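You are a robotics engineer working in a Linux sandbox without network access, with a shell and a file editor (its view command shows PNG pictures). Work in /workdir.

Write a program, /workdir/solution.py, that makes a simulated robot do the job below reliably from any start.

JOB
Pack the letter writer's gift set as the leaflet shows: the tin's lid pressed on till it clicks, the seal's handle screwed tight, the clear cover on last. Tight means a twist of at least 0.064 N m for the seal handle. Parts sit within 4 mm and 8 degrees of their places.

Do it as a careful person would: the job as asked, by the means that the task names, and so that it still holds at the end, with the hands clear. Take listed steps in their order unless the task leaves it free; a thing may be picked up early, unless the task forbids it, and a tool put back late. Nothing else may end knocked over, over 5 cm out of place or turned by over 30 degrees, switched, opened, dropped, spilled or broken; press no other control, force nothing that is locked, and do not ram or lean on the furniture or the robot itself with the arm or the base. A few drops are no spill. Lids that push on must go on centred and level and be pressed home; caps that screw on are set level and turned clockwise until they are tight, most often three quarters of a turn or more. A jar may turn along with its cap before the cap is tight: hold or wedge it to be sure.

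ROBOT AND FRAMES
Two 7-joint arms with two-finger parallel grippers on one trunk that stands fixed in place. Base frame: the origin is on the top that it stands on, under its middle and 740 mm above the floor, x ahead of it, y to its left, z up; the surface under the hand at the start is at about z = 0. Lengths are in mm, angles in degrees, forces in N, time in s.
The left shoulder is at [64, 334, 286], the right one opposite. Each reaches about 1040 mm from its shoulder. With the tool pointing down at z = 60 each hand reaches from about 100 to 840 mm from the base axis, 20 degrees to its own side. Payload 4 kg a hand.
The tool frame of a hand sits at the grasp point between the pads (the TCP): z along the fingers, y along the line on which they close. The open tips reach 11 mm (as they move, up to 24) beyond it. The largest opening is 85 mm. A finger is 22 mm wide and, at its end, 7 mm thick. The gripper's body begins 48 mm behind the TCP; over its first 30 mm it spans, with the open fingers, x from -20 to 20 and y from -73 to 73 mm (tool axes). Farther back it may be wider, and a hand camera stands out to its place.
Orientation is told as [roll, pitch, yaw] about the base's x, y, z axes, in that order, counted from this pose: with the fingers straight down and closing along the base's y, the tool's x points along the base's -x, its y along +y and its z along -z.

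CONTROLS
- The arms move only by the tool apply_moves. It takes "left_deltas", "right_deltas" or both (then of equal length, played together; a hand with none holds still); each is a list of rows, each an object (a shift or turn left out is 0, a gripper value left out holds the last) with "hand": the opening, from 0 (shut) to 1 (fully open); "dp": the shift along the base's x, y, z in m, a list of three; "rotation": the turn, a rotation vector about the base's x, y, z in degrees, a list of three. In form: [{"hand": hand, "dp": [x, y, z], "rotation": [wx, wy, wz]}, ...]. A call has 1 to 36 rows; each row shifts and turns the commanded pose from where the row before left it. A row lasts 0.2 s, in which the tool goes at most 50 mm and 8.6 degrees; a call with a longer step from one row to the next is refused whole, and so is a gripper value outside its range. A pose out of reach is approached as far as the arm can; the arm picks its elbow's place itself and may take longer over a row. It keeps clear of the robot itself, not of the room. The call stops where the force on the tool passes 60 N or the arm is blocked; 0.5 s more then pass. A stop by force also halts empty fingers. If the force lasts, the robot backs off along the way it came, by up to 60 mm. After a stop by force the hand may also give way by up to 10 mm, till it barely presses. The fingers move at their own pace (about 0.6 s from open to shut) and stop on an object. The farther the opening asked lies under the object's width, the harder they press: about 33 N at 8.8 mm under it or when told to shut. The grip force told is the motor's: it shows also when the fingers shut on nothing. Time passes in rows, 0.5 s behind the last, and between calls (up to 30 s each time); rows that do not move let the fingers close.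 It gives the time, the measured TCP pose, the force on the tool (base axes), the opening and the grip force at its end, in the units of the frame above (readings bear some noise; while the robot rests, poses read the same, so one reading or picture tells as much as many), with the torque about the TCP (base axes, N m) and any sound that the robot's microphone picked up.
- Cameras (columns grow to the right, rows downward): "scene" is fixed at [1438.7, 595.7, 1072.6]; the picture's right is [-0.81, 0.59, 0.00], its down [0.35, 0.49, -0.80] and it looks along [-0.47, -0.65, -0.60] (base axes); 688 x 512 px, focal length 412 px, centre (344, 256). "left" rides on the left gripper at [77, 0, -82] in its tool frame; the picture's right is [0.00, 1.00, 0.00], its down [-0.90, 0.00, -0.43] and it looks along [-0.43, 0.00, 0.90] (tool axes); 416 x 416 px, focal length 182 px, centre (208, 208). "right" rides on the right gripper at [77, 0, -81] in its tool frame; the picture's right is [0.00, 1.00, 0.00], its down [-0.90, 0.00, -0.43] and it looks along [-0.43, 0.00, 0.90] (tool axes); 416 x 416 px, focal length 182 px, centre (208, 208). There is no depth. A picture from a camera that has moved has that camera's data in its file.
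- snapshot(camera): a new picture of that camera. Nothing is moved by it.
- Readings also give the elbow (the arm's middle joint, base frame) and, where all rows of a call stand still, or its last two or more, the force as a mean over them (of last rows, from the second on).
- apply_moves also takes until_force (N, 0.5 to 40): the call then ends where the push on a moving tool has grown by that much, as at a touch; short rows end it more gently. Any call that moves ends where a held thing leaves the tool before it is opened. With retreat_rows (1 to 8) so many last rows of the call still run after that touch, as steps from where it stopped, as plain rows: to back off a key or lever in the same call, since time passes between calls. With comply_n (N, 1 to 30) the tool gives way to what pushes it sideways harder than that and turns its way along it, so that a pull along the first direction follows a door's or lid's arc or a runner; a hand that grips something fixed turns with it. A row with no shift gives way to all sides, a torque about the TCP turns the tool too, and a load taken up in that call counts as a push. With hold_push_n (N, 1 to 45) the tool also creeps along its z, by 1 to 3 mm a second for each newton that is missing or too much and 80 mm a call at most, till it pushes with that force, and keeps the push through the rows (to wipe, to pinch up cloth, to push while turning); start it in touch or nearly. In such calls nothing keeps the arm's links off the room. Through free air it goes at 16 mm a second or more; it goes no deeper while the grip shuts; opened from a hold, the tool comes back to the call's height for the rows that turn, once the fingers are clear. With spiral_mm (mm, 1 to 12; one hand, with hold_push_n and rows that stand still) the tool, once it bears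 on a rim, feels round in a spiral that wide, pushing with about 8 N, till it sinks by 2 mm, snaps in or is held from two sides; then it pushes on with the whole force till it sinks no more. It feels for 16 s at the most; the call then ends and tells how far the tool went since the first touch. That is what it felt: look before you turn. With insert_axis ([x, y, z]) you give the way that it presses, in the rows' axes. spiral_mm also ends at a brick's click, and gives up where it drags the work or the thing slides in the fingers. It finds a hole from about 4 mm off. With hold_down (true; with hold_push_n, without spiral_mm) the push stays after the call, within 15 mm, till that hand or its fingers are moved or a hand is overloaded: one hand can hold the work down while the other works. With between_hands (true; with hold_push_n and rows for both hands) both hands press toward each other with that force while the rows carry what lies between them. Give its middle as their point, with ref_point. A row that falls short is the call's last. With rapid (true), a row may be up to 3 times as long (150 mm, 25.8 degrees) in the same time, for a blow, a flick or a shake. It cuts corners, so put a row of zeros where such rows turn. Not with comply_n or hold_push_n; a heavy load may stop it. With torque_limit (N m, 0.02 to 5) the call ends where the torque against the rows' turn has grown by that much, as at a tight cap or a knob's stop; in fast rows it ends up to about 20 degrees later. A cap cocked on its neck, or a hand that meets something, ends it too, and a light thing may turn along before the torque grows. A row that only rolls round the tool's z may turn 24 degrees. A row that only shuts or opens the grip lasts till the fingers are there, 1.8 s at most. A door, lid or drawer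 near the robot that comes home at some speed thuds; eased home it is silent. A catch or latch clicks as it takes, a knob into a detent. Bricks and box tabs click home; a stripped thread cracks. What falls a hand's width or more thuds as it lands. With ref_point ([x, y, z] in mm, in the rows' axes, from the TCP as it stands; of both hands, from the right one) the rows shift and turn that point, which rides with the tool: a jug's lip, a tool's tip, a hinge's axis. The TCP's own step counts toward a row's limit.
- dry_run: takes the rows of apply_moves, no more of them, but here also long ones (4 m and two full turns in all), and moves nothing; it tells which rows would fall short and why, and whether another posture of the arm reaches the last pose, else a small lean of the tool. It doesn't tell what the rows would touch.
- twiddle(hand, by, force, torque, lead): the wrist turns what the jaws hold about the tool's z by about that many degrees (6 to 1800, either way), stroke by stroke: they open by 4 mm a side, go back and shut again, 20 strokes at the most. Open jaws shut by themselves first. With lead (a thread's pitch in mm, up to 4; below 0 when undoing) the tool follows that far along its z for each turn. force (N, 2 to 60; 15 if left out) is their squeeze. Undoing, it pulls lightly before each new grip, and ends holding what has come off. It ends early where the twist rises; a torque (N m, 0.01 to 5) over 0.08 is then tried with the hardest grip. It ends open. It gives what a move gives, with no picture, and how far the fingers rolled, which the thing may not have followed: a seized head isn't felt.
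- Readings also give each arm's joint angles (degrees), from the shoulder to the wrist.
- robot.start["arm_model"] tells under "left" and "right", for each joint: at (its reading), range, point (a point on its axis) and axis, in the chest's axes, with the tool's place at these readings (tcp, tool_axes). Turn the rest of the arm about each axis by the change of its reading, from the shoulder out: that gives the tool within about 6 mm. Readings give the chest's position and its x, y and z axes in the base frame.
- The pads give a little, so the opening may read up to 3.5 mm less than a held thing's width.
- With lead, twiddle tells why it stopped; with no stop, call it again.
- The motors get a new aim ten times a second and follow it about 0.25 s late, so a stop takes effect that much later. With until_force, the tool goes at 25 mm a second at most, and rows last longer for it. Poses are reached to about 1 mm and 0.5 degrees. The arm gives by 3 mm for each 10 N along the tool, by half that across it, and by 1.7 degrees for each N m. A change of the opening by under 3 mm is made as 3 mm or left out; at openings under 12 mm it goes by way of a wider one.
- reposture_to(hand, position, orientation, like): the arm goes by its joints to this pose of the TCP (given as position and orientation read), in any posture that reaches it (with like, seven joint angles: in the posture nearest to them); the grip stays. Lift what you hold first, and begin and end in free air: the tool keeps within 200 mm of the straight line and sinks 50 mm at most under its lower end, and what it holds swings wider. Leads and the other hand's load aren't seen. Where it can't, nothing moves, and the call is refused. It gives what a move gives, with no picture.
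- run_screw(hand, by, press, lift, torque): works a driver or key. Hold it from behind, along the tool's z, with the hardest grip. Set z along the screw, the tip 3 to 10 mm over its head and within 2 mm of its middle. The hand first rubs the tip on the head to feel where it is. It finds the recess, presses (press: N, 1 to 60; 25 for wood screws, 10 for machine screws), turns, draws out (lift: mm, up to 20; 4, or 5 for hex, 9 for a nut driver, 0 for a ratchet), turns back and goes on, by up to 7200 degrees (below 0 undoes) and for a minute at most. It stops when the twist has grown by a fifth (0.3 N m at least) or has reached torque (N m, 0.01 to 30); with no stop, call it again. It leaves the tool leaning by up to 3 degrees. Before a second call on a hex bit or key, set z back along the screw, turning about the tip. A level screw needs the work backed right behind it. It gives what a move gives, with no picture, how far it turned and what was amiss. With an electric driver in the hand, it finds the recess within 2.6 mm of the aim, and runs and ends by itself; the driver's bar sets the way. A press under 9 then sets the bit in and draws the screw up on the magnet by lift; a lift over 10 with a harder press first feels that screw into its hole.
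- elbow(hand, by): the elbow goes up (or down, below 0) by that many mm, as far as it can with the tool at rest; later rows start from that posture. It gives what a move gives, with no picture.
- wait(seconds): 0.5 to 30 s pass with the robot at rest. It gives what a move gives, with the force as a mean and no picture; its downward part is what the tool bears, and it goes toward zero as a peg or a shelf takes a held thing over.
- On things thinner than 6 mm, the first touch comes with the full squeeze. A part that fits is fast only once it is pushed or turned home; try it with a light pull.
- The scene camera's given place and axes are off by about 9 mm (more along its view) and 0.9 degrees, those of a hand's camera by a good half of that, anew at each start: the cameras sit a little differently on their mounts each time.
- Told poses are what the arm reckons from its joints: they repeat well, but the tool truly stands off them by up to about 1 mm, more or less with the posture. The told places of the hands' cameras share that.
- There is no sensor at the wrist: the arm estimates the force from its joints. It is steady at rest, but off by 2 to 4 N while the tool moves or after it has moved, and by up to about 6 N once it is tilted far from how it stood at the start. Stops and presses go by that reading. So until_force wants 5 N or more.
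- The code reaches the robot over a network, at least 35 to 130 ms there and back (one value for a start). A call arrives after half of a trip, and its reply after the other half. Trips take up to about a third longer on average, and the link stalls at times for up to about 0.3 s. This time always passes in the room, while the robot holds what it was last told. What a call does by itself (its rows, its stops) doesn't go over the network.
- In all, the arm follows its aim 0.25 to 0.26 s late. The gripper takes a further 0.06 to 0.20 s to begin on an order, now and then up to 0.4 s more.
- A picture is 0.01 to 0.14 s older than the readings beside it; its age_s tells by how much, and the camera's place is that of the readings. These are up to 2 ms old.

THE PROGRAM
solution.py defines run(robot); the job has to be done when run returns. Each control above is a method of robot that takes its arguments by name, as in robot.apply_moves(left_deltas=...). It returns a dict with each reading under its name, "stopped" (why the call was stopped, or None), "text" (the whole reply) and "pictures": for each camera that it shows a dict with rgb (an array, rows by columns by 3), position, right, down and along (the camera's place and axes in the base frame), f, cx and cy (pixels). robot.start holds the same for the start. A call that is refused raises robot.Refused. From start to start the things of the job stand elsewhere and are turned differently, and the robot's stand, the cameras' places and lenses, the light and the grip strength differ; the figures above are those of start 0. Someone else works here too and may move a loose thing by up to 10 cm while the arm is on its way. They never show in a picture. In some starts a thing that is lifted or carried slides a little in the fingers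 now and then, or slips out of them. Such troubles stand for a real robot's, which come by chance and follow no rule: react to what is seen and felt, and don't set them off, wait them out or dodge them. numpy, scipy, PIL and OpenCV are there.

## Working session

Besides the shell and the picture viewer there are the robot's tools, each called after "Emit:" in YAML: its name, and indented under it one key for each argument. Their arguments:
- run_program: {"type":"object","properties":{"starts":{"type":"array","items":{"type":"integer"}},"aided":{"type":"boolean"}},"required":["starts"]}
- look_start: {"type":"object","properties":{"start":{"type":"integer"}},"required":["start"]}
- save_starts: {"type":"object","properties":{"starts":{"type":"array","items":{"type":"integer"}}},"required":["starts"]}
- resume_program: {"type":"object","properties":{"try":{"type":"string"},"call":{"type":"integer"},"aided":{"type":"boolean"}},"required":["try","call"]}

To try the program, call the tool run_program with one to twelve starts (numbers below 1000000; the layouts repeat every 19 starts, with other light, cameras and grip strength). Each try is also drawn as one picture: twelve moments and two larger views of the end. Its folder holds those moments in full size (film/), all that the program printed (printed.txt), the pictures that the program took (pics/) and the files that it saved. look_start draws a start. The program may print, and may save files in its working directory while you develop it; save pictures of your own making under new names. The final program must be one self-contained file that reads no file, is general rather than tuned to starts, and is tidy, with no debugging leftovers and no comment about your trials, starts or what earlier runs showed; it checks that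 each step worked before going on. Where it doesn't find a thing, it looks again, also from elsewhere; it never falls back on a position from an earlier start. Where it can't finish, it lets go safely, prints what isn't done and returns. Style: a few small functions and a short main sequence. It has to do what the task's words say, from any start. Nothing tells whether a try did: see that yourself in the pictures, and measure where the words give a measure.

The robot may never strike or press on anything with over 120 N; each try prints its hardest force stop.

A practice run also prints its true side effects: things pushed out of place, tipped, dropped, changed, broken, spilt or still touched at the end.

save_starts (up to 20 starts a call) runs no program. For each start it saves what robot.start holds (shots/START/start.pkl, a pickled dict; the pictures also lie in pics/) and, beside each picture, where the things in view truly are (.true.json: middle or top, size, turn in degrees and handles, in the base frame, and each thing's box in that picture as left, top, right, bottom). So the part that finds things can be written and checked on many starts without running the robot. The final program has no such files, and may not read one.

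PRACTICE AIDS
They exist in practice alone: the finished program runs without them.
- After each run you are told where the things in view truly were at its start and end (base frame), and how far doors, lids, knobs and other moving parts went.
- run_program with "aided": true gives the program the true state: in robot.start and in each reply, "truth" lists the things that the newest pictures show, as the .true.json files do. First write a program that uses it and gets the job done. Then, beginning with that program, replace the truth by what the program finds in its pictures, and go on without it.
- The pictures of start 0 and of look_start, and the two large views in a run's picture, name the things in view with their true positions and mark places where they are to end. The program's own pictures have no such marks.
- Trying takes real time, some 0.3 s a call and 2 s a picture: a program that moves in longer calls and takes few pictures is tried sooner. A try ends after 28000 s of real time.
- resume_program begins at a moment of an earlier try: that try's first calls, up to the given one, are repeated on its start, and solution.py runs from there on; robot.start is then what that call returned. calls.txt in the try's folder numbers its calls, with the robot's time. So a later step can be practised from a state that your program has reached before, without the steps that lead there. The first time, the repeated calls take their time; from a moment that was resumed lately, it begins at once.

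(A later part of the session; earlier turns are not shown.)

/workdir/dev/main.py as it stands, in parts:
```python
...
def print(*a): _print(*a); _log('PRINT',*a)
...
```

```bash
cd /workdir/dev; cat p6_job.py; echo ------; cat main.py; echo -----; cat stress.py; echo ----; cat ed.py; echo ---; cat t14.py
```

```text
# ---------------------------------------------------------------- looking round

RIMS_FITTING = 0.5

# Spots in the tray's frame, with the tool's height: to calibrate from, to see it all, and to search closely.
CALIBRATION = (40, -80, 170), (60, 90, 200), (0, 0, 110), (30, -70, 170)
OVERVIEW = (100, -300, 220), (130, -30, 220), (110, 220, 220), (80, 400, 220), (-110, 330, 220)
COMBING = [(x, y, 160) for x in (200, 30, -170) for y in range(-400, 500, 210)[::1 if x != 30 else -1]]


def looks(bench, spots, hands=None, yaws=itertools.repeat(None), beyond=0.0):
    """Pictures of those of the spots (x, y and the tool's height) that a hand can look at."""
    for spot, yaw in zip(spots, yaws):
        with suppress(Trouble):
            yield look_at(bench, spot, spot[2], hands, yaw, beyond)


def wrist_yaws(hand, spot, turns):
    """The tool's yaws over a spot for some turns of the last joint, beginning on the side where it is."""
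    return heading(spot - hand.shoulder) + 180.0 + np.copysign(1, hand.last_joint) * np.array(turns)


def refit_tray(bench, view, enough=RIMS_FITTING):
    """Follows the tray if it has shifted a little; tells whether the picture shows it there."""
    solids = [apply(part.pose, solid) for part in bench.known() for solid in part.shape.solids] + [bench.post_solid()]
    fits = []
    for change in lattice((0, -5, 5), (0, -5, 5), (0, -3, 3)):
        fits.append(fit_tray([view], nudged(bench.tray, level_change(*change)), (4, 2.5, 1.5), hiding=solids))
        if fits[-1][2] > 0.75:
            break
    tray, _, share = max(fits, key=lambda fit: fit[2])
    if share > enough:
        bench.move_tray(tray)
    return share > enough


def find_tray(bench, views):
    """Finds the tray wherever it is, in the given pictures or else from higher up; returns the picture."""
    before = bench.tray
    for view in itertools.chain(views, looks(bench, [(x, y, 330) for x in (430, 600) for y in (-100, 150, -330)])):
        bench.move_tray(search_tray(view))
        if refit_tray(bench, view, RIMS_FITTING if view.hand.mount.any() else 0.3):
            return view
        bench.move_tray(before)
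    raise Trouble("the tray is nowhere to be seen")


def calibrate(bench, hand):
    """Finds how the hand's camera sits, from views of the tray with the wrist turned different ways."""
    for rise in (0, 20, 50):
        yaws = wrist_yaws(hand, bench.tray[:3, 3], (100, 35, -30, -95))
        spots = apply(bench.tray, np.multiply(CALIBRATION, [1, -np.sign(hand.shoulder[1]), 1]))
        views = list(looks(bench, spots + [0, 0, rise], [hand], yaws))
        if len(views) > 1:
            tray, mount, share = fit_tray(views, bench.tray, (10, 8, 5, 3, 2, 1.5), hand.mount)
            if share > 0.7:
                bench.tray, hand.mount = tray, mount
                learn_colours(views, tray)
                return views
        find_tray(bench, reversed(views))
    raise Trouble(f"the {hand.side} camera could not be calibrated")


def get_bearings(bench, pictures):
    """Finds the tray and the leaflet, calibrates both cameras and looks for all parts."""
    view = find_tray(bench, [View(pictures[hand.side], hand) for hand in reversed(bench.hands)])
    learn_colours([view], bench.tray)
    bench.leaflet = find_leaflet([view], bench.tray)
    views = [view for hand in bench.hands for view in calibrate(bench, hand)]
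    bench.leaflet = find_leaflet(views, bench.tray)
    survey(bench, bench.parts)


def survey(bench, parts):
    """Looks for parts over the whole table, then more closely."""
    views = []
    for spots in (OVERVIEW, COMBING):
        views += looks(bench, apply(bench.tray, spots))
        find_parts(bench, bench.missing(), views)
        if all(part.pose is not None for part in parts):
            return


def look_round(bench, part, spot, enough=MERIT_ENOUGH):
    """Looks for a part from three sides of a spot and, if it shows far off, from three sides of where it shows."""
    for hand in bench.hands:
        hand.jaws = FULL_OPENING
    for _ in range(2):
        hand = min(bench.hands, key=lambda hand: np.linalg.norm(hand.wrist(frame(*spot) @ DOWN)))
        views = list(looks(bench, [[*spot[:2], 75 + part.shape.size[2] + TRAY_TOP]] * 3, None, wrist_yaws(hand, spot, (115, 0, -115)), 90))
        if len(views) < 2:
            return
        if bench.beside_tray(spot) < 50:
            refit_tray(bench, views[0])
        find_fallen(bench, part, views, spot, enough)
        if part.pose is None or np.linalg.norm((part.middle() - spot)[:2]) < 70:
            return
        spot = part.middle()


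def search(bench, part):
    """Looks for a part round where it last was, then on the tray, then everywhere; at last a poor match will do."""
    for spot in () if part.last_seen is None else (part.last_seen, bench.tray[:3, 3]):
        look_round(bench, part, spot)
        if part.pose is not None:
            return
    survey(bench, [part])
    if part.pose is not None:
        look_round(bench, part, part.middle())
    if part.pose is None and part.last_seen is not None:
        look_round(bench, part, part.last_seen, WORTH_A_TRY)


def look_closely(bench, plan):
    """Measures a part on the table and its neighbours from straight above; returns the plan made anew."""
    part, expected = plan.part, plan.part.middle()
    view = look_at(bench, expected, 150 if part.shape is COVER else 75 + expected[2], [plan.hand], tool_angles(plan.grasp)[0])
    near = [other for other in bench.known() if other.is_settled() and np.linalg.norm(other.middle() - expected) < 150
            and Sight(bench, view, other).shown(other.pose) > 0.7]
    find_parts(bench, near + bench.missing(), [view])
    if part.pose is None or np.linalg.norm(part.middle() - expected) > 20:
        raise Trouble("it is not where it was")
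    plan = plan_move(bench, part, [plan.hand], aside=not plan.direct)
    if plan is None:
        raise Trouble("this hand can't take it after all")
    return plan


# ---------------------------------------------------------------- handling a part

ATTEMPTS = 7
THREAD = 1000.0     # degrees that the handle turns, at least, before it is tight
NUDGES = (0, 0), (1, 0), (-1, 0), (0, 1), (0, -1), (2, 0), (-2, 0)


def is_still_there(bench, hand, part):
    """Whether a new picture from where the hand is agrees with the part's pose."""
    sight = Sight(bench, hand.look(), part)
    pose = fit_part([sight], part.pose, RESTING if part.is_settled() else PLUMB)
    across = np.linalg.norm(np.cross(part.middle(pose) - part.middle(), unit(part.middle() - sight.view.eye)))
    return sight.shown(pose) < 0.4 or across < 5 and gap(pose, part.pose) < 15 and sight.likeness(pose, marked=False) > 0.4


def pick(bench, plan):
    """Takes the part, making sure that it is still there and that the fingers have it."""
    part, hand = plan.part, plan.hand
    hand.jaws = plan.span + 10
    tips = apply(plan.grasp, finger_points(plan.width))[:, 2].min()
    travel(bench, hand, shifted(plan.grasp, z=np.vstack(part.solids())[:, 2].max() + 8 - tips))
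    if not is_still_there(bench, hand, part):
        part.lose()
        raise Trouble("it is no longer there")
    if hand.feel(plan.grasp) > 3:
        raise Trouble("something is in the fingers' way")
    hand.grip(plan.width - 9)
    if not plan.width - 5 < hand.opening < plan.span + 3:
        raise Trouble("the fingers missed it")
    hold = plan.hold.copy()
    hold[::2, 3] = (inv(hand.pose) @ plan.grasp @ hold)[::2, 3]     # across the fingers, they centre it
    hand.load = Load(part, plan.width, hold)


def insert(bench, hand, seat):
    """Lowers the held part into its seat on the tray; where it meets a rim, lifts it and tries a little aside."""
    load = hand.load
    carry(bench, hand, bench.tray @ seat)
    above = hand.aim[2, 3]
    for nudge in NUDGES:
        if not refit_tray(bench, hand.look()):
            raise Trouble("the tray is not where it was")
        end = bench.tray @ seat @ inv(load.hold) @ frame(*nudge)
        if hand.feel(at_height(end, above - 5)) < 2:
            hand.feel(over_tray(shifted(end, z=-3), load.width))
        if hand.pose[2, 3] - over_tray(end, load.width)[2, 3] < load.part.shape.slack:
            return
        hand.move(at_height(hand.aim, above))
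    raise Trouble("it does not go in")


def set_down(bench, hand, target):
    """Stands the held part at a pose and lets go."""
    carry(bench, hand, target)
    hand.feel(shifted(target, z=-4) @ inv(hand.load.hold))
    part = hand.load.part
    let_go(bench, hand)
    part.pose = target


def let_go(bench, hand):
    """Opens the fingers a little and lifts them clear."""
    hand.load = None
    if hand.jaws < hand.opening + 3:
        hand.grip(hand.opening + 6)
    hand.move(Terrain(bench).hover(hand, shifted(hand.aim, z=15)))


def screw_tight(hand):
    """Turns the held handle until the twist is well past tight; a stop before the thread's end is tried again."""
    hand.load, turned, was_tight = None, 0.0, False
    for _ in range(5):
        text = hand.call("twiddle", hand=hand.side, by=1440, force=15, torque=0.1, lead=1.0)["text"]
        hand.aim, hand.jaws = hand.pose, hand.opening
        rolled, tight = float(re.search(r"rolled: ([-\d.]+)", text)[1]), "rose to the torque" in text
        turned += rolled
        if tight and (turned > THREAD or was_tight and rolled < 20):
            return
        was_tight = tight
    raise Trouble("it does not get tight")


def press_home(bench, hand, lid):
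    """Presses on the lid's middle with the shut fingertips, harder and harder, until it clicks."""
    hand.grip(0)
    top = frame(*bench.place(lid)[:2, 3], lid.place[2] + lid.shape.size[2] + tip_reach(0), tool_angles(hand.aim)[0]) @ DOWN
    hand.move(shifted(top, z=10))
    hand.feel(shifted(top, z=-6))
    for force in (15, 25, 35, 45):
        if not hand.clicked:
            hand.play([hand.aim] * 10, hold_push_n=force)
    hand.play([shifted(hand.aim, z=40)])
    hand.aim = hand.pose
    if not hand.clicked:
        raise Trouble("it does not click")


def sits_in_place(bench, hand, part):
    """Whether a picture from where the hand is shows the part in its place."""
    view = hand.look()
    before = bench.tray
    refit_tray(bench, view)
    part.pose = bench.tray @ inv(before) @ part.pose
    return Sight(bench, view, part).likeness(part.pose, spill=0.0, marked=False) > LIKE_ENOUGH


def put_in(bench, plan):
    """Seats the held part, fastens it if it is the handle or the lid, and checks it."""
    part, hand, origin, seat = plan.part, plan.hand, plan.part.pose, inv(bench.tray) @ plan.target
    hand.clicked = False
    try:
        insert(bench, hand, seat)
    except Trouble:
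        if hand.load:
            set_down(bench, hand, origin)
            part.lose()
            find_tray(bench, looks(bench, apply(bench.tray, [(0, 0, 220)])))
        raise
    part.pose = bench.tray @ seat
    if part.shape is HANDLE:
        screw_tight(hand)
        part.pose = shifted(part.pose, z=-3)
    let_go(bench, hand)
    if part.shape is LID:
        press_home(bench, hand, part)
    part.packed = sits_in_place(bench, hand, part)
    if not part.packed:
        part.lose()
        raise Trouble("it does not sit in its place")


def free_hands(bench):
    """Sets down whatever a hand still holds, and lifts the fingers from among the things."""
    for hand in bench.hands:
        if hand.load:
            with suppress(Trouble):
                hand.feel(shifted(hand.aim, z=-(hand.aim @ hand.load.hold)[2, 3] - 3))
        if hand.load or Terrain(bench).safe_height(hand, hand.aim, None) > hand.aim[2, 3] + 10:
            let_go(bench, hand)


def make_move(bench, plan):
    """Carries out a plan, after a close look; a part that did not rest on the table has to be found anew afterwards."""
    part, settled = plan.part, plan.part.is_settled()
    try:
        if settled:
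            plan = look_closely(bench, plan)
        pick(bench, plan)
        if plan.direct:
            put_in(bench, plan)
        else:
            set_down(bench, plan.hand, plan.target)
    except Trouble:
        part.failed.append(plan)
        raise
    finally:
        if not settled:
            part.lose()


def pack(bench, part):
    """Finds the part and brings it to its place, by way of a free spot if it must be stood up or passed on."""
    for _ in range(ATTEMPTS):
        if part.packed or not all(other.packed for other in bench.beneath(part)):
            return
        try:
            free_hands(bench)
            if part.pose is None:
                search(bench, part)
            if part.pose is None:
                return print(f"{part.name}: not found")
            make_move(bench, next_move(bench, part))
        except Trouble as trouble:
            print(f"{part.name}: {trouble}")


def run(robot):
    bench = Bench([Hand(robot, side) for side in ("left", "right")])
    *contents, cover = bench.parts
    try:
        get_bearings(bench, robot.start["pictures"])
        for part in contents * 2:
            pack(bench, part)
        if all(part.packed for part in contents):
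            pack(bench, cover)
        free_hands(bench)
        make_way(bench)
    except Trouble as trouble:
        print(trouble)
    undone = [part.name for part in bench.parts if not part.packed]
    print("Not packed: " + ", ".join(undone) if undone else "The gift set is packed.")
------

import rec as _rec, traceback as _tb, time as _time
_log=_rec.log; _R={}
def _err(part,pose=None):
    t=_R['r'].truth.get(part.name); pose=part.pose if pose is None else pose
    if t is None or pose is None: return None
    d=part.middle(pose)-np.array(t['centre']); sh=part.shape; a=0
    if t['tilt']<20 and sh.turns: a=wrap((heading(pose[:,0])-t['yaw']-(90 if sh in (STICK,COVER) else 0))*sh.turns)/sh.turns
    return np.r_[d,a].round(1).tolist(), t['tilt']
def _true(b,p):
    t=_R['r'].truth.get(p.name)
    return t and ('true',apply(inv(b.tray),t['centre']).round(0).tolist(),t['tilt'],'fit tilt',p.pose is not None and round(tilt(p.pose)))
def _wrap(name,after=None,tag=None):
    f=globals()[name]
    def g(*a,**k):
        r=_R['r']; old=r.tag
        if tag: r.tag=tag
        try: out=f(*a,**k)
        finally: r.tag=old
        if after: after(out,*a,**k)
        return out
    globals()[name]=g
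_wrap('calibrate',lambda o,b,h:_log('CAL',h.side,h.mount.round(2),b.tray[:2,3].round(2),round(heading(b.tray[:,0]),2),0),'cal')
_wrap('survey',lambda o,b,ps:_log('SEARCH',*[f'\n     {p.name} {_err(p)}' for p in ps]),'survey')
_wrap('look_round',None,'round')
_wrap('find_fallen',lambda o,b,p,v,c,e:_log('SEARCH ;',p.name,'ROUND',len(v),np.round(c).tolist(),_err(p),_true(b,p),p.pose is not None and p.is_settled()))
_wrap('plan_move',lambda o,b,p,*a,**k:_log('PLAN',p.name,*((o.hand.side,'w',o.width,round(o.span),'direct',o.direct,tool_angles(o.grasp).round(0),o.grasp[:3,3].round(1)) if o else ['NONE'])))
_wrap('look_closely',lambda o,b,pl:_log('   close',_err(pl.part)),'close')
_wrap('is_still_there',lambda o,b,h,p:_log('   still',o,_err(p)),'sighted')
_wrap('pick',lambda o,b,pl:_log('   hold',pl.hand.load.hold[:3,3].round(1)))
_wrap('refit_tray',lambda o,b,v,*a:_log('   tray',o,b.tray[:2,3].round(1).tolist(),round(heading(b.tray[:,0]),1),'load',v.hand.load and _err(v.hand.load.part)))
_wrap('insert',None,'above')
_wrap('sits_in_place',lambda o,b,h,p:_log('   SITS',p.name,o,_err(p)),'placed')
_like=Sight.likeness
def _likeness(s,pose,*a,**k):
    out=_like(s,pose,*a,**k)
    if _R['r'].tag in('sighted','placed'): _log('   like',round(out,2),'shown',round(s.shown(pose),2))
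    return out
Sight.likeness=_likeness
_feel=Hand.feel
def _f(s,pose):
    out=_feel(s,pose); _log('   felt',(s.pose-pose)[:3,3].round(1)); return out
Hand.feel=_f
_print=print
def print(*a): _print(*a); _log('PRINT',*a)
_run=run
def run(robot):
    _R['r']=_rec.Rec(robot)
    try: _run(_R['r'])
    except Exception: _log(_tb.format_exc()); raise
-----

# practice only: opens the fingers on the way now and then, to exercise the recovery
import random as _random
_S={'rng':None,'on':False,'count':{}}
_carry=carry
def carry(bench,hand,target):
    if _S['rng'] is None: _S['rng']=_random.Random(int(abs(bench.tray[0,3])*1000)+int(_time.time()))
    n=hand.load.part.name; c=_S['count']
    _S['on']=c.get(n,0)<1 and _S['rng'].random()<CHANCE(hand.load.part) and bench.beside_tray(target[:3,3])<0
    if _S['on']: c[n]=c.get(n,0)+1; _S['bench']=bench
    try: _carry(bench,hand,target)
    finally: _S['on']=False
_call=Hand.call
def _c(s,control,**kw):
    k=s.side+'_deltas'
    if _S['on'] and k in kw and s.load:
        rows=kw[k]; P=(s.pose@s.load.hold)[:3,3]+np.cumsum([r['dp'] for r in rows],axis=0)*1000
        near=[i for i,p in enumerate(P) if _S['bench'].beside_tray(p)<(110 if s.load.part.shape is COVER else 20)]
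        if near:
            i=_S['rng'].choice(near); _S['on']=False
            rows=[dict(r) for r in rows[:i+2]]
            for r in rows[i:]: r['hand']=(s.load.width+5)/85
            _log('PRINT DROP',s.load.part.name,apply(inv(_S['bench'].tray),P[i]).round(0))
            rep=dict(s.robot.apply_moves(**{k:rows})); s.read(rep); s.aim=s.pose
            load=s.load; load.part.pose=s.pose@load.hold; load.part.lose(); s.load=None; s.grip(load.width+6)
            raise Trouble('dropped on purpose')
    return _call(s,control,**kw)
Hand.call=_c
CHANCE=lambda p:{STICK:.15,BOTTLE:.3,ROLL:.3,COVER:0.3}.get(p.shape,.7)
----
def sub(f,a,b,n=1):
    s=open('/workdir/dev/'+f).read(); assert s.count(a)>=1,(f,a); assert n!=1 or s.count(a)==1,(f,a,s.count(a)); open('/workdir/dev/'+f,'w').write(s.replace(a,b))
def func(f,name,new,end=None):
    import re
    s=open('/workdir/dev/'+f).read(); m=re.search(r'^( *)def '+name+r'\(',s,re.M); ind=m.group(1)
    e=re.compile(r'\n+(?= {0,%d}\S)'%len(ind)).search(s,s.index('\n',m.start())+1)
    j=e.start() if e else len(s.rstrip('\n'))
    open('/workdir/dev/'+f,'w').write(s[:m.start()]+new.strip('\n')+s[j:])
---
import sys,os
if os.environ.get('OLD'): import lib_old; sys.modules['lib']=lib_old
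from data import *
import time,pickle,lib,copy
T=pickle.load(open('trays.pkl','rb'))
class R:
    class Refused(Exception): pass
    def __init__(s,st):
        s.start=st; s.rep={k:v for k,v in st.items() if k not in('pictures','arm_model')}; s.rep['text']=''; s.rows=0; s.calls=0; s.hands={}
    def dry_run(s,**kw):
        (k,rows),=kw.items(); assert len(rows)<=36,len(rows)
        return {'text':'every row is in reach'}
    def apply_moves(s,**kw):
        k=[k for k in kw if 'deltas' in k][0]; side=k.split('_')[0]; h=s.hands[side]; P=h.pose.copy(); assert 1<=len(kw[k])<=36
        q=h.last_joint; 
        for r in kw[k]:
            assert np.linalg.norm(r['dp'])<=0.05 and np.linalg.norm(r['rotation'])<=8.6,r
            P[:3,3]+=np.array(r['dp'])*1000; P[:3,:3]=Rotation.from_rotvec(r['rotation'],degrees=True).as_matrix()@P[:3,:3]
            q=q+wrap(h.polar(P)[3]-q); assert abs(q)<172,q
        s.rows+=len(kw[k]); s.calls+=1
        y,p,r_=tool_angles(P); s.rep[side+'_position']=P[:3,3].tolist(); s.rep[side+'_orientation']=[r_,p,y]; s.rep[side+'_joint angles']=[0]*6+[q*h.spin]
        s.rep[side+'_opening']=max(kw[k][-1]['hand']*85,getattr(s,'w',0))
        s.rep[side+"_gripper_force"]=30; s.rep["stopped"]=None; return dict(s.rep)
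Hand.look=lambda s:None
Hand.lift_elbow=lambda s:None
for s in map(int,sys.argv[1:]):
    st=u.load(s); r=R(st); b=Bench([Hand(r,k) for k in ('left','right')]); r.hands={h.side:h for h in b.hands}; t=time.time()
    h=b.hands[1]; v=View(st['pictures']['right'],h); b.tray=frame(T[s][0],T[s][1],0,T[s][3]); learn_colours([v],b.tray); b.leaflet=find_leaflet([v],b.tray)
    out=[]
    for hand in b.hands:
        yaws = wrist_yaws(hand, b.tray[:3, 3], (100, 35, -30, -95))
        spots = apply(b.tray, np.multiply(CALIBRATION, [1, -np.sign(hand.shoulder[1]), 1]))
        out.append([round(hand.pose[2,3]) for _ in looks(b,spots,[hand],yaws)])
    out.append(len(list(looks(b,apply(b.tray,OVERVIEW))))); out.append(r.rows)
    print(s,*out,flush=True)
    tr={k.replace('small ',''):v for k,v in u.truth(s).items()}
    for p in b.parts:
        if p.name in tr:
            p.pose=tpose(tr[p.name],p); p.pose=p.on_table(frame(*p.pose[:3,3],heading(p.pose[:,2]),84) if p.shape is HANDLE and tilt(p.pose)>20 else p.pose)
        else: print('  no truth',p.name)
    for p in b.parts:
        if p.pose is None: continue
        for att in range(4):
            t=time.time(); r0=r.rows
            try:
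                plan=next_move(b,p); t1=time.time()-t; q=plan.part
                e=q.middle(); look_at(b,e,150 if q.shape is COVER else 75+e[2],[plan.hand],tool_angles(plan.grasp)[0]); zl=plan.hand.pose[2,3]-e[2]
                plan=plan_move(b,q,[plan.hand],aside=not plan.direct); hand=plan.hand
                hand.jaws=plan.span+10; tips = apply(plan.grasp, finger_points(plan.width))[:, 2].min()
                travel(b, hand, shifted(plan.grasp, z=np.vstack(q.solids())[:, 2].max() + 8 - tips)); hand.feel(plan.grasp); r.w=plan.width; hand.grip(plan.width-9)
                cr=Terrain(b,[q]).cramp(hand,plan.grasp,plan.width+10); q0=hand.last_joint
                hold=inv(plan.grasp)@q.pose; hand.load=Load(q,plan.width,hold); carry(b,hand,plan.target); end=plan.target@inv(hold); end=over_tray(end,plan.width) if plan.direct else end; hand.feel(end); r.w=0
                cr2=Terrain(b,[q,*b.beneath(q)]).cramp(hand,end,plan.width+6)
                let_go(b,hand); q.pose=plan.target; q.packed=plan.direct
                if not plan.direct or cr>1.7 or abs(tool_angles(plan.grasp)[1])>1 or zl>120 and p.shape is not COVER or plan.width==70:
                    print(f'   {q.name[:12]:12} {hand.side[0]} w={plan.width} direct={plan.direct:d} lean={tool_angles(plan.grasp)[1]:.0f}/{tool_angles(end)[1]:.0f} q={q0:.0f}/{hand.last_joint:.0f} cramp={cr}/{cr2} zl={zl:.0f} rows={r.rows-r0} t={t1:.1f}',flush=True)
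                if p.packed: break
            except Trouble as e:
                print('   FAIL',p.name,e); p.pose=b.place(p); p.packed=True; break
```

```bash
cd /workdir/dev; cat rec.py; ls ../runs/021_start4; head -30 ../runs/021_start4/log.txt; for r in 021_start18 021_start2 021_start4 021_start6; do echo $r $(grep -c "\] elbow" ../runs/$r/log.txt) $(grep -c leant ../runs/$r/log.txt); done
```

```text
import pickle, time, numpy as np
def log(*a):
    with open('log.txt','a') as f: print(*a,file=f)
class Rec:
    """Development wrapper: logs calls and keeps the truth beside each picture."""
    def __init__(s,r): s.r=r; s.start=r.start; s.Refused=r.Refused; s.truth={}; s.meta=[]; s.tag=''; s.n=0; s.last=r.start; s.upd(r.start); s.t0=time.time()
    def upd(s,rep):
        for t in rep.get('truth') or []: s.truth[t['name'].replace('small ','')]=t
    def __getattr__(s,name):
        f=getattr(s.r,name)
        def g(**kw):
            t=time.time()
            try: rep=f(**kw)
            except s.Refused as e: log('REFUSED',name,e); raise
            s.upd(rep)
            if name!='dry_run': s.n+=1
            if name=='snapshot':
                c=kw['camera']; s.meta.append(dict(tag=s.tag,side=c,n=s.n,truth=dict(s.truth),rep={k:v for k,v in s.last.items() if k not in('pictures','truth','text')},pic={k:v for k,v in rep['pictures'][c].items() if k!='rgb'}))
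                pickle.dump(s.meta,open('meta.pkl','wb')); log(f'#{s.n} snap {len(s.meta)-1} {c} {s.tag}')
            elif name=='dry_run': log('   dry',list(kw)[0][:5],rep['text'][:260].replace('\n',' | '),f'{time.time()-t:.1f}')
            else:
                s.last=rep
                side=kw.get('hand') or ('left' if 'left_deltas' in kw else 'right'); rows=kw.get(side+'_deltas',[])
                extra=[l for l in rep['text'].split('\n') if not l.startswith(('left','right','chest','clock'))]
                log(f"#{s.n} [{rep['clock']:.0f}|{time.time()-s.t0:.0f}] {name[:5]} {side} n={len(rows)} { {k:v for k,v in kw.items() if 'deltas' not in k and k!='hand'} or ''} p={rep[side+'_position']} o={rep[side+'_orientation']} F={rep[side+'_wrist_force']} op={rep[side+'_opening']} g={rep[side+'_gripper_force']} q={[round(q) for q in rep[side+'_joint angles']]} {' | '.join(extra)}")
            return rep
        return g
calls.txt
film
film.png
log.txt
meta.pkl
pics
printed.txt
solution.py
   tray True [432.3, -126.5] 44.9 load None
#1 [3|5] elbow right n=0 {'by': 250} p=[496.9, -219.6, 281.2] o=[0.0, 0.0, 0.0] F=[-1.0, -0.4, -1.4] op=85.2 g=0.1 q=[-5, 23, -28, 85, 11, 74, 156] 
   dry right every row is in reach 0.2
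#2 [8|12] apply right n=25  p=[435.7, -466.5, 339.6] o=[-0.2, 0.0, 159.8] F=[-0.9, -0.3, -2.3] op=85.2 g=0.0 q=[-10, 12, 13, 87, -3, 81, 3] 
   dry left_ every row is in reach 0.4
#3 [11|15] apply left n=7  p=[454.7, 16.4, 169.7] o=[0.0, 0.0, 49.2] F=[0.0, 1.0, -0.8] op=85.2 g=0.1 q=[26, 35, -21, 86, 14, 61, 81] 
#4 snap 0 left cal
   dry left_ every row is in reach 0.2
#5 [12|19] apply left n=6  p=[532.4, -71.1, 200.5] o=[0.0, 0.0, 94.4] F=[-0.8, -0.9, 0.5] op=85.2 g=0.1 q=[37, 48, -9, 53, 7, 79, 42] 
#6 snap 1 left cal
   dry left_ every row is in reach 0.2
#7 [15|22] apply left n=9  p=[360.7, -99.0, 150.2] o=[0.1, 0.0, 159.3] F=[-0.4, 0.8, -1.1] op=85.2 g=0.1 q=[58, 37, 5, 84, -4, 59, -31] 
#8 snap 2 left cal
   dry left_ every row is in reach 0.2
#9 [17|25] apply left n=6  p=[334.0, -87.1, 169.6] o=[0.1, -0.2, -155.9] F=[-0.7, 2.1, -2.6] op=85.2 g=0.0 q=[68, 33, 18, 88, -12, 60, -71] 
#10 snap 3 left cal
CAL left [-0.07 -3.05 -0.52 -0.33  0.15  0.03] [ 438.28 -126.56] 44.9 0
   dry left_ every row is in reach 0.4
#11 [22|31] apply left n=16  p=[436.4, 466.0, 340.7] o=[-0.1, 0.0, -160.3] F=[-1.1, 0.7, -0.4] op=85.2 g=0.0 q=[9, 13, 37, 87, -8, 82, 9] 
   dry right every row is in reach 0.4
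#12 [25|35] apply right n=14  p=[521.1, -231.7, 170.3] o=[-0.2, -0.1, -91.5] F=[0.7, -0.3, -0.4] op=85.2 g=0.2 q=[4, 31, -12, 93, 7, 58, 70] 
#13 snap 4 right cal
   dry right every row is in reach 0.3
#14 [27|37] apply right n=5  p=[382.7, -89.8, 200.0] o=[0.5, -0.1, -116.8] F=[-0.4, -0.2, -2.2] op=85.2 g=0.0 q=[29, 20, -10, 104, 5, 56, 22] 
#15 snap 5 right cal
   dry right every row is in reach 0.2
#16 [30|41] apply right n=9  p=[361.7, -124.7, 149.8] o=[-0.1, -0.1, 178.3] F=[-0.3, -0.4, -0.5] op=85.2 g=0.0 q=[37, 20, 4, 115, -2, 45, -33] 
#17 snap 6 right cal
   dry right every row is in reach 0.3
#18 [31|44] apply right n=6  p=[456.5, -98.7, 170.0] o=[0.2, 0.0, 133.3] F=[0.1, -0.7, -0.7] op=85.2 g=0.1 q=[41, 29, 16, 96, -9, 57, -69] 
021_start18 64 2
021_start2 98 0
021_start4 31 0
021_start6 16 0
```

```bash
cd /workdir/dev; cat ../runs/022_start2/printed.txt | head -60; cat ../solution.py | tail -50
```

```text
home 13.2 [492.3, 486.6, 340.1] [0.0, 0.0, -160.0] [-17.  20.   4.  75.  -2.  84.   1.] ['left hand out of reach, approached as far as the arm can: row 1'] None
[-50, 25, -40, 78, -170, -82, 170] 24.1 [492.4, 487.7, 339.8] [-0.1, -0.1, -160.0] [ -54.   32.  -62.   74. -152.  -90.  156.] [] None
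[-20, 20, 0, 78, 0, 82, 0] 37.3 [492.3, 487.2, 339.8] [0.1, 0.0, -160.0] [-20.  20.   0.  75.  -0.  84.   0.] [] None
[160, -20, 170, 78, 0, 82, 0] 45.4 [492.1, 487.3, 339.9] [0.2, -0.2, -160.0] [146. -21. 164.  76.   5.  85.  -2.] [] None
[-20, 20, 0, 78, 0, 82, 0] 53.5 [492.0, 487.7, 340.1] [0.0, 0.0, -160.1] [-20.  20.   1.  75.  -0.  84.   1.] [] None
[-30, 25, 20, 78, 170, -82, -170] the left hand refused: it found no way there; nothing moved
[-20, 20, 0, 78, 0, 82, 0] 54.3 [492.1, 487.6, 340.3] [0.0, 0.0, -160.1] [-20.  20.   1.  75.  -0.  84.   0.] [] None
home 55.1 [492.0, -486.9, 340.0] [0.1, 0.2, 160.2] [-17.  20.   5.  76.  -2.  84.   2.] ['right hand out of reach, approached as far as the arm can: row 1'] None
[-50, 25, -40, 78, -170, -82, 170] 67.3 [491.6, -487.4, 339.7] [0.0, -0.2, 159.9] [ -54.   32.  -61.   74. -153.  -90.  157.] [] None
[-20, 20, 0, 78, 0, 82, 0] 79.9 [492.2, -487.3, 339.7] [-0.1, 0.1, 160.2] [-20.  20.   0.  75.  -0.  84.   1.] [] None
[160, -20, 170, 78, 0, 82, 0] 88.0 [492.3, -487.1, 339.9] [0.0, 0.2, 160.0] [146. -21. 164.  76.   6.  84.  -2.] [] None
[-20, 20, 0, 78, 0, 82, 0] 96.0 [491.8, -487.2, 340.1] [0.1, 0.3, 159.8] [-19.  20.   2.  76.  -0.  84.   0.] [] None
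[-30, 25, 20, 78, 170, -82, -170] 109.4 [492.3, -487.6, 340.3] [-0.1, -0.1, 159.9] [  20.   32.   72.   76.  150.  -92. -153.] [] None
[-20, 20, 0, 78, 0, 82, 0] 120.0 [492.6, -487.1, 339.9] [0.1, 0.3, 160.0] [-18.  20.   3.  75.  -1.  84.   1.] [] None
        part.failed.append(plan)
        raise
    finally:
        if not settled:
            part.lose()


def pack(bench, part):
    """Finds the part and brings it to its place, by way of a free spot if it must be stood up or passed on."""
    for _ in range(ATTEMPTS):
        if part.packed or not all(other.packed for other in bench.beneath(part)):
            return
        try:
            free_hands(bench)
            if part.pose is None:
                search(bench, part)
            if part.pose is None:
                return print(f"{part.name}: not found")
            make_move(bench, next_move(bench, part))
        except Trouble as trouble:
            print(f"{part.name}: {trouble}")


def run(robot):
    bench = Bench([Hand(robot, side) for side in ("left", "right")])
    *contents, cover = bench.parts
    try:
        get_bearings(bench, robot.start["pictures"])
        for part in contents * 2:
            pack(bench, part)
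        if all(part.packed for part in contents):
            pack(bench, cover)
        free_hands(bench)
        make_way(bench)
    except Trouble as trouble:
        print(trouble)
    undone = [part.name for part in bench.parts if not part.packed]
    print("Not packed: " + ", ".join(undone) if undone else "The gift set is packed.")

def run(robot):
    b=Bench([Hand(robot,s) for s in ('left','right')])
    def show(tag,h,r): print(tag,r['clock'],r[h.side+'_position'],r[h.side+'_orientation'],np.round(r[h.side+'_joint angles']),[l for l in r['text'].split('\n') if not l.startswith(('left_','right_','chest','clock'))],r['stopped'])
    for h in b.hands: h.home=h.from_polar(460.0,20.0*np.sign(h.shoulder[1]),340.0,0.0)
    make_way(b)
    for h in b.hands:
        show('home',h,h.call('elbow',hand=h.side,by=250))
        P=h.home[:3,3].tolist(); O=tool_angles(h.home)[::-1].tolist(); U=[-20,20,0,78,0,82,0]
        for like in ([-50,25,-40,78,-170,-82,170],U,[160,-20,170,78,0,82,0],U,[-30,25,20,78,170,-82,-170],U):
            try: show(like,h,h.call('reposture_to',hand=h.side,position=P,orientation=O,like=like))
            except Trouble as e: print(like,e)
```

```bash
cd /workdir/dev; cat > t45.py <<'E'
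import re,sys,glob
for f in sorted(glob.glob('../runs/*/log.txt')):
    if int(f.split('/')[2][:3])<14: continue
    n=0;odd=0;first=None;el=0;last=None
    for l in open(f):
        m=re.match(r'#(\d+) \[(\d+)\|\d+\] (\w+) (\w+).* o=\[(.*?)\].* q=\[(.*?)\]',l)
        if not m: continue
        q=[int(x) for x in m[6].split(',')]; o=[float(x) for x in m[5].split(',')]; n+=1; el+=m[3]=='elbow'
        if q[1]<0 or abs(q[2])>100 or (abs(q[4])>100 or q[5]<0) and abs(o[0])+abs(o[1])<5:
            odd+=1; first=first or (m[1],m[4],q)
        last=m[2]
    print(f.split('/')[2],'calls',n,'odd',odd,'elbow',el,'clock',last,'leant',sum('leant' in l for l in open(f)),first)
E
python3 t45.py; grep -A1 -B1 "\] elbow" ../runs/021_start4/log.txt | grep -E "^#" | cut -c1-220 | head -50
```

```text
014_start1 calls 192 odd 1 elbow 0 clock 563 leant 0 ('28', 'left', [1, -10, 13, 133, 3, 56, 51])
014_start10 calls 192 odd 1 elbow 0 clock 541 leant 0 ('28', 'left', [-3, -10, 10, 133, 2, 56, 52])
014_start3 calls 203 odd 2 elbow 0 clock 581 leant 0 ('28', 'left', [-10, -6, -17, 130, -2, 56, 54])
014_start5 calls 254 odd 49 elbow 0 clock 673 leant 0 ('28', 'left', [-4, -10, 9, 133, 2, 57, 52])
014_start6 calls 314 odd 0 elbow 0 clock 770 leant 0 None
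014_start9 calls 190 odd 0 elbow 0 clock 543 leant 0 None
015_start12 calls 715 odd 200 elbow 0 clock 1648 leant 0 ('28', 'left', [11, -7, 2, 130, 1, 56, 51])
015_start13 calls 360 odd 1 elbow 0 clock 913 leant 0 ('28', 'left', [-9, -10, 5, 132, 1, 57, 53])
015_start16 calls 249 odd 0 elbow 0 clock 664 leant 0 None
015_start18 calls 619 odd 196 elbow 0 clock 1297 leant 3 ('28', 'left', [2, -10, 14, 133, 3, 57, 50])
017_start12 calls 446 odd 4 elbow 0 clock 1419 leant 0 ('28', 'left', [11, -7, 2, 130, 1, 56, 51])
017_start15 calls 512 odd 15 elbow 0 clock 1525 leant 0 ('28', 'left', [-14, -10, 1, 133, 0, 57, 55])
017_start7 calls 484 odd 141 elbow 0 clock 1498 leant 1 ('130', 'left', [87, -2, -35, 130, -2, 52, -78])
018_start14 calls 373 odd 2 elbow 0 clock 1183 leant 3 ('28', 'left', [22, -12, 31, 133, 7, 57, 45])
018_start18 calls 343 odd 1 elbow 0 clock 946 leant 7 ('28', 'left', [1, -10, 14, 133, 2, 57, 51])
018_start6 calls 241 odd 0 elbow 0 clock 716 leant 0 None
021_start18 calls 534 odd 136 elbow 64 clock 1413 leant 2 ('30', 'left', [-6, -10, 8, 133, 2, 57, 52])
021_start2 calls 476 odd 96 elbow 98 clock 1344 leant 0 ('315', 'left', [2, 46, -50, 99, -138, -55, 142])
021_start4 calls 344 odd 80 elbow 31 clock 1005 leant 0 ('224', 'right', [74, 34, 22, 93, 165, -55, -87])
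021_start6 calls 401 odd 0 elbow 16 clock 1210 leant 0 None
#1 [3|5] elbow right n=0 {'by': 250} p=[496.9, -219.6, 281.2] o=[0.0, 0.0, 0.0] F=[-1.0, -0.4, -1.4] op=85.2 g=0.1 q=[-5, 23, -28, 85, 11, 74, 156] 
#113 snap 36 right round
#114 [205|364] elbow right n=0 {'by': 250} p=[460.5, -100.6, 109.7] o=[0.1, -0.5, -57.1] F=[-0.5, 0.3, -0.4] op=85.2 g=0.1 q=[14, 36, -24, 99, 19, 48, 76] 
#124 [227|410] elbow left n=0 {'by': 250} p=[479.4, -69.4, 50.4] o=[-0.1, 0.0, -133.9] F=[-2.2, 0.4, -0.9] op=15.2 g=22.0 q=[53, 52, 18, 76, -17, 55, -78] 
#189 snap 57 left round
#190 [358|637] elbow left n=0 {'by': 250} p=[313.7, -90.7, 140.9] o=[0.1, -0.1, 38.1] F=[-1.6, -0.7, -1.1] op=85.2 g=0.1 q=[52, 35, -10, 91, 7, 55, 77] 
#214 [425|737] elbow right n=0 {'by': 250} p=[373.6, -119.1, 141.4] o=[0.0, 0.1, -52.8] F=[-0.2, -1.5, -1.5] op=85.2 g=0.1 q=[23, 23, -14, 113, 8, 45, 86] 
#222 [440|764] apply right n=2  p=[311.1, 73.5, 96.0] o=[0.0, 40.0, -90.1] F=[-0.4, -1.1, -2.5] op=36.0 g=0.0 q=[6, 45, -48, 128, -3, -9, 57] 
#223 [443|769] elbow right n=0 {'by': 250} p=[311.3, 73.4, 96.0] o=[0.0, 40.0, -90.1] F=[0.9, -0.5, -1.4] op=36.0 g=0.1 q=[28, 35, -15, 129, 66, -24, -18] 
#229 [459|791] apply left n=12  p=[435.7, 466.0, 340.0] o=[0.1, 0.3, -160.1] F=[-1.5, 0.0, -0.9] op=85.2 g=0.0 q=[12, 14, 42, 88, -9, 82, 10] 
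#230 [461|794] elbow right n=0 {'by': 250} p=[435.9, -467.2, 339.8] o=[0.0, -0.1, 160.0] F=[0.4, 0.2, -1.4] op=85.2 g=0.0 q=[16, 15, 48, 88, 169, -83, -168] 
#233 [469|809] elbow right n=0 {'by': 250} p=[315.5, 98.1, 140.6] o=[-0.1, 0.1, -109.4] F=[0.1, 0.0, -1.0] op=85.2 g=0.2 q=[77, 37, 29, 91, 160, -58, -151] 
#235 [475|818] elbow right n=0 {'by': 250} p=[435.7, -466.7, 340.0] o=[-0.1, 0.1, 160.0] F=[0.2, 0.1, -0.6] op=85.2 g=0.0 q=[20, 16, 53, 88, 167, -83, -166] 
#258 [525|907] elbow left n=0 {'by': 250} p=[359.8, -122.1, 100.8] o=[-0.1, -0.2, 138.3] F=[-1.0, 0.8, -0.1] op=35.2 g=0.0 q=[52, 44, -7, 82, 6, 55, -19] 
#270 [552|956] elbow right n=0 {'by': 250} p=[322.9, -101.0, 59.2] o=[-0.1, 0.1, -124.8] F=[-0.9, -1.0, -1.8] op=30.0 g=24.6 q=[59, 31, 25, 125, 153, -29, -138] 
#274 [559|968] apply right n=2  p=[269.5, -41.4, 92.1] o=[0.0, 0.1, -135.1] F=[0.9, -0.7, -1.5] op=36.0 g=0.1 q=[87, 31, 46, 122, 145, -40, -153] 
#275 [560|970] elbow right n=0 {'by': 250} p=[269.7, -41.3, 92.2] o=[0.0, 0.0, -135.2] F=[-0.5, -1.0, -1.6] op=36.0 g=0.0 q=[75, 28, 28, 122, 158, -36, -167] 
#279 [571|985] apply left n=15  p=[436.1, 467.9, 340.7] o=[0.2, 0.0, -159.8] F=[0.9, 1.2, -2.4] op=85.2 g=0.1 q=[-3, 12, 22, 87, -5, 82, 5] 
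#280 [573|988] elbow right n=0 {'by': 250} p=[435.4, -466.9, 340.0] o=[0.1, -0.1, 160.4] F=[-0.2, 0.3, -1.7] op=85.2 g=0.0 q=[18, 15, 50, 88, 169, -83, -167] 
#282 snap 80 right round
#283 [578|996] elbow right n=0 {'by': 250} p=[276.6, -31.1, 141.1] o=[0.0, 0.2, -125.9] F=[0.0, 0.1, -0.7] op=85.2 g=0.1 q=[76, 22, 30, 116, 164, -45, -164] 
#287 [592|1017] elbow right n=0 {'by': 250} p=[436.2, -467.1, 339.9] o=[-0.2, 0.3, 159.9] F=[-0.1, -1.2, -1.9] op=85.2 g=0.1 q=[17, 15, 49, 88, 169, -82, -168] 
#313 snap 89 right round
#314 [638|1103] elbow right n=0 {'by': 250} p=[356.3, -88.9, 117.3] o=[0.1, -0.1, -141.0] F=[1.0, -0.6, -2.0] op=85.2 g=0.1 q=[62, 27, 32, 115, 159, -43, -159] 
#321 [653|1134] elbow right n=0 {'by': 250} p=[345.7, -90.3, 48.1] o=[-0.1, -14.9, -67.4] F=[-0.1, -0.7, -1.4] op=37.6 g=24.1 q=[71, 39, 29, 115, 173, -36, -108] 
#325 [661|1148] apply right n=2  p=[281.9, -18.6, 101.0] o=[23.4, 1.2, -105.1] F=[-0.2, -0.8, -0.9] op=43.2 g=0.0 q=[117, 42, 65, 124, 150, -31, -141] 
#326 [662|1151] elbow right n=0 {'by': 250} p=[282.1, -18.4, 100.8] o=[23.6, 1.1, -105.2] F=[0.6, 0.1, -1.4] op=43.2 g=0.1 q=[108, 35, 49, 123, 175, -27, -167] 
#330 [674|1168] apply left n=14  p=[436.3, 465.7, 339.6] o=[0.0, 0.0, -160.2] F=[-0.7, 0.9, -0.2] op=84.8 g=0.0 q=[-11, 12, 12, 87, -2, 81, 3] 
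#331 [677|1171] elbow right n=0 {'by': 250} p=[436.1, -466.6, 340.2] o=[-0.2, -0.2, 160.0] F=[0.7, -1.1, -2.2] op=85.2 g=0.2 q=[11, 14, 41, 87, 170, -82, -170] 
#333 snap 93 right round
#334 [682|1179] elbow right n=0 {'by': 250} p=[298.0, -9.5, 116.5] o=[0.1, 0.0, -126.5] F=[0.5, -0.2, -1.0] op=85.2 g=0.0 q=[76, 29, 31, 112, 159, -44, -159] 
#338 [696|1202] elbow right n=0 {'by': 250} p=[436.2, -466.8, 340.3] o=[-0.1, 0.0, 159.7] F=[-0.5, -0.8, -1.0] op=85.2 g=0.2 q=[17, 15, 49, 88, 169, -83, -168] 
#367 [747|1289] elbow right n=0 {'by': 250} p=[436.2, -466.2, 339.7] o=[-0.1, 0.0, 159.9] F=[0.5, -1.4, -1.8] op=30.4 g=0.1 q=[22, 17, 58, 88, 166, -83, -164] 
#395 [796|1392] apply left n=2  p=[503.9, 79.9, 90.4] o=[0.1, 58.1, 90.4] F=[0.9, 0.3, -2.4] op=30.4 g=0.1 q=[-40, 80, -70, 106, 24, 26, 74] 
#396 [800|1399] elbow left n=0 {'by': 250} p=[504.2, 79.7, 90.3] o=[0.1, 58.2, 90.3] F=[-0.9, 1.9, -2.8] op=30.4 g=0.0 q=[-11, 53, -14, 107, -70, 52, 152] 
#398 snap 109 left close
#399 [807|1407] elbow left n=0 {'by': 250} p=[437.3, 103.0, 95.6] o=[0.3, 0.1, 150.0] F=[-1.9, 1.1, -1.4] op=30.4 g=0.0 q=[47, 34, 24, 106, -20, 44, 18] 
#413 [908|1617] elbow left n=0 {'by': 250} p=[442.3, -85.2, 111.8] o=[-0.7, -0.1, 0.4] F=[-0.3, 1.8, -1.7] op=42.0 g=0.1 q=[39, 46, -16, 77, 13, 58, 123] 
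#416 snap 113 right close
#417 [920|1636] elbow right n=0 {'by': 250} p=[610.4, -132.8, 122.3] o=[0.1, 0.2, -106.0] F=[0.2, 0.2, -1.4] op=30.4 g=0.1 q=[30, 47, 20, 72, 164, -64, -115] 
#430 snap 117 right close
#431 [941|1672] elbow right n=0 {'by': 250} p=[473.3, -81.2, 122.2] o=[0.0, 0.1, -116.3] F=[0.4, -0.4, -1.4] op=48.0 g=0.1 q=[39, 35, 12, 95, 171, -51, -139] 
#444 snap 121 right close
#445 [961|1713] elbow right n=0 {'by': 250} p=[611.1, -213.6, 122.3] o=[0.2, 0.1, -149.1] F=[1.1, -0.6, -1.7] op=47.2 g=0.1 q=[26, 45, 26, 77, 159, -62, -146] 
#457 [979|1748] elbow right n=0 {'by': 250} p=[405.6, -40.5, 111.1] o=[-0.3, 0.3, -135.4] F=[0.2, -0.1, -0.6] op=48.0 g=0.2 q=[54, 33, 21, 103, 164, -47, -160] 
#459 snap 125 right close
#460 [984|1754] elbow right n=0 {'by': 250} p=[558.4, -362.1, 149.9] o=[-0.1, -0.1, -159.4] F=[-0.4, -1.2, -1.2] op=48.0 g=0.0 q=[13, 36, 26, 90, 162, -59, -140] 
#472 [1003|1796] elbow right n=0 {'by': 250} p=[439.2, -124.2, 142.7] o=[-0.1, 0.2, -165.2] F=[0.2, -1.5, -0.6] op=31.6 g=0.1 q=[50, 30, 32, 105, 160, -51, -175] 
```

```bash
cd /workdir/dev; for r in 021_start18 018_start14 018_start18 017_start7; do echo == $r; grep -B3 leant ../runs/$r/log.txt | grep -E "^#|PLAN" | cut -c1-330; done
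```

```text
== 021_start18
#688 [1340|2359] apply right n=10  p=[400.5, -145.4, 186.7] o=[-0.2, 0.3, 137.6] F=[-1.5, 0.3, -0.6] op=84.7 g=0.0 q=[72, 80, 124, 110, 113, -118, -176] the right upper arm leant on something, up to 11 N
#689 snap 183 right round
#690 [1341|2361] elbow right n=0 {'by': 250} p=[399.6, -147.3, 185.5] o=[0.0, 0.0, 137.4] F=[-1.4, 1.1, 0.0] op=84.7 g=0.0 q=[71, 80, 124, 110, 114, -117, -175] the right upper arm leant on something, up to 8 N
== 018_start14
#196 snap 61 left sighted
#197 [407|524] apply left n=7 {'until_force': 7.0} p=[625.7, -1.0, 29.1] o=[0.1, 50.2, -165.0] F=[-0.8, 1.2, 2.1] op=40.3 g=0.2 q=[84, 78, 64, 93, -47, 17, -37] the left upper arm leant on something, up to 25 N
#198 [408|526] apply left n=1  p=[626.3, -0.8, 28.7] o=[0.4, 50.2, -164.9] F=[-2.1, 0.0, 0.6] op=30.0 g=21.6 q=[83, 78, 64, 93, -47, 16, -36] the left upper arm leant on something, up to 22 N
#199 [416|539] apply left n=36  p=[540.1, 197.0, 54.6] o=[-0.3, -40.4, 90.2] F=[-0.9, -0.8, -1.8] op=30.0 g=22.1 q=[50, 61, 30, 76, 9, 68, 56] the left upper arm leant on something, up to 20 N
== 018_start18
PLAN seal die left w 24 24 direct False [-179.   60.    0.] [584.  -95.2  23.1]
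#330 [629|881] apply left n=12  p=[586.4, -101.1, 99.7] o=[4.7, 60.2, -174.9] F=[0.0, -3.0, -0.4] op=33.6 g=0.3 q=[95, 76, 67, 97, -51, 7, -30] the left forearm leant on something, up to 64 N | hardest press of base, trunk or arm so far: 63 N | stops so far: 1 | stopped in row 12 (left hand): the arm was blocked (forearm on some
PLAN seal die left w 24 24 direct False [-180.   60.    0.] [584.2 -95.3  23.1]
#342 [663|926] apply left n=12  p=[586.8, -103.3, 96.3] o=[5.3, 60.2, -175.0] F=[-0.5, -3.1, 0.6] op=33.6 g=0.0 q=[95, 75, 66, 97, -50, 5, -31] the left forearm leant on something, up to 66 N | hardest press of base, trunk or arm so far: 64 N | stops so far: 2 | stopped in row 12 (left hand): the arm was blocked (forearm on some
PLAN seal die left w 24 24 direct False [-180.   60.    0.] [583.9 -94.9  23.1]
#459 [871|1287] apply left n=12  p=[582.0, -102.6, 67.6] o=[2.9, 60.2, -177.1] F=[0.7, -3.1, 2.3] op=34.0 g=0.0 q=[94, 77, 62, 96, -8, 3, -73] the left forearm leant on something, up to 59 N | hardest press of base, trunk or arm so far: 64 N | stops so far: 2
#460 [872|1289] apply left n=1  p=[582.5, -103.1, 66.0] o=[2.3, 60.0, -178.0] F=[0.7, -3.6, 1.8] op=40.1 g=0.1 q=[94, 76, 62, 96, -8, 3, -73] the left forearm leant on something, up to 59 N | hardest press of base, trunk or arm so far: 64 N | stops so far: 2
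#461 [873|1291] apply left n=1  p=[583.7, -94.0, 76.3] o=[-0.6, 59.8, 179.8] F=[-0.8, -3.4, 0.8] op=40.1 g=0.1 q=[93, 75, 62, 97, -7, 4, -71] the left forearm leant on something, up to 53 N | hardest press of base, trunk or arm so far: 64 N | stops so far: 2
PLAN seal die left w 24 24 direct False [-180.   60.    0.] [584.2 -95.1  23.1]
#475 [908|1359] apply left n=12  p=[588.0, -101.9, 86.9] o=[5.3, 60.2, -175.0] F=[1.3, -3.0, 0.4] op=34.0 g=0.2 q=[93, 74, 63, 97, -26, 3, -54] the left forearm leant on something, up to 59 N | hardest press of base, trunk or arm so far: 64 N | stops so far: 3 | stopped in row 12 (left hand): the arm was blocked (forearm on some
PLAN seal die left w 24 24 direct False [-180.   60.    0.] [584.  -95.2  23.1]
#487 [941|1431] apply left n=12  p=[586.5, -103.7, 90.4] o=[5.2, 60.2, -175.0] F=[-0.6, -2.4, 1.0] op=34.0 g=0.1 q=[94, 75, 64, 97, -33, 4, -47] the left forearm leant on something, up to 66 N | hardest press of base, trunk or arm so far: 66 N | stops so far: 4 | stopped in row 12 (left hand): the arm was blocked (forearm on som
== 017_start7
#457 [930|1687] apply right n=19  p=[636.0, -85.7, 74.0] o=[0.3, 58.2, -179.9] F=[0.6, -0.6, 2.7] op=23.3 g=22.9 q=[-99, -88, -100, 114, -141, 38, 62] 
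#458 [933|1692] apply right n=8 {'until_force': 7.0} p=[636.2, -86.4, 37.3] o=[0.0, 58.4, -179.8] F=[0.6, 1.8, 8.2] op=23.3 g=23.7 q=[-99, -94, -101, 114, -147, 39, 61] the right upper arm leant on something, up to 10 N
```

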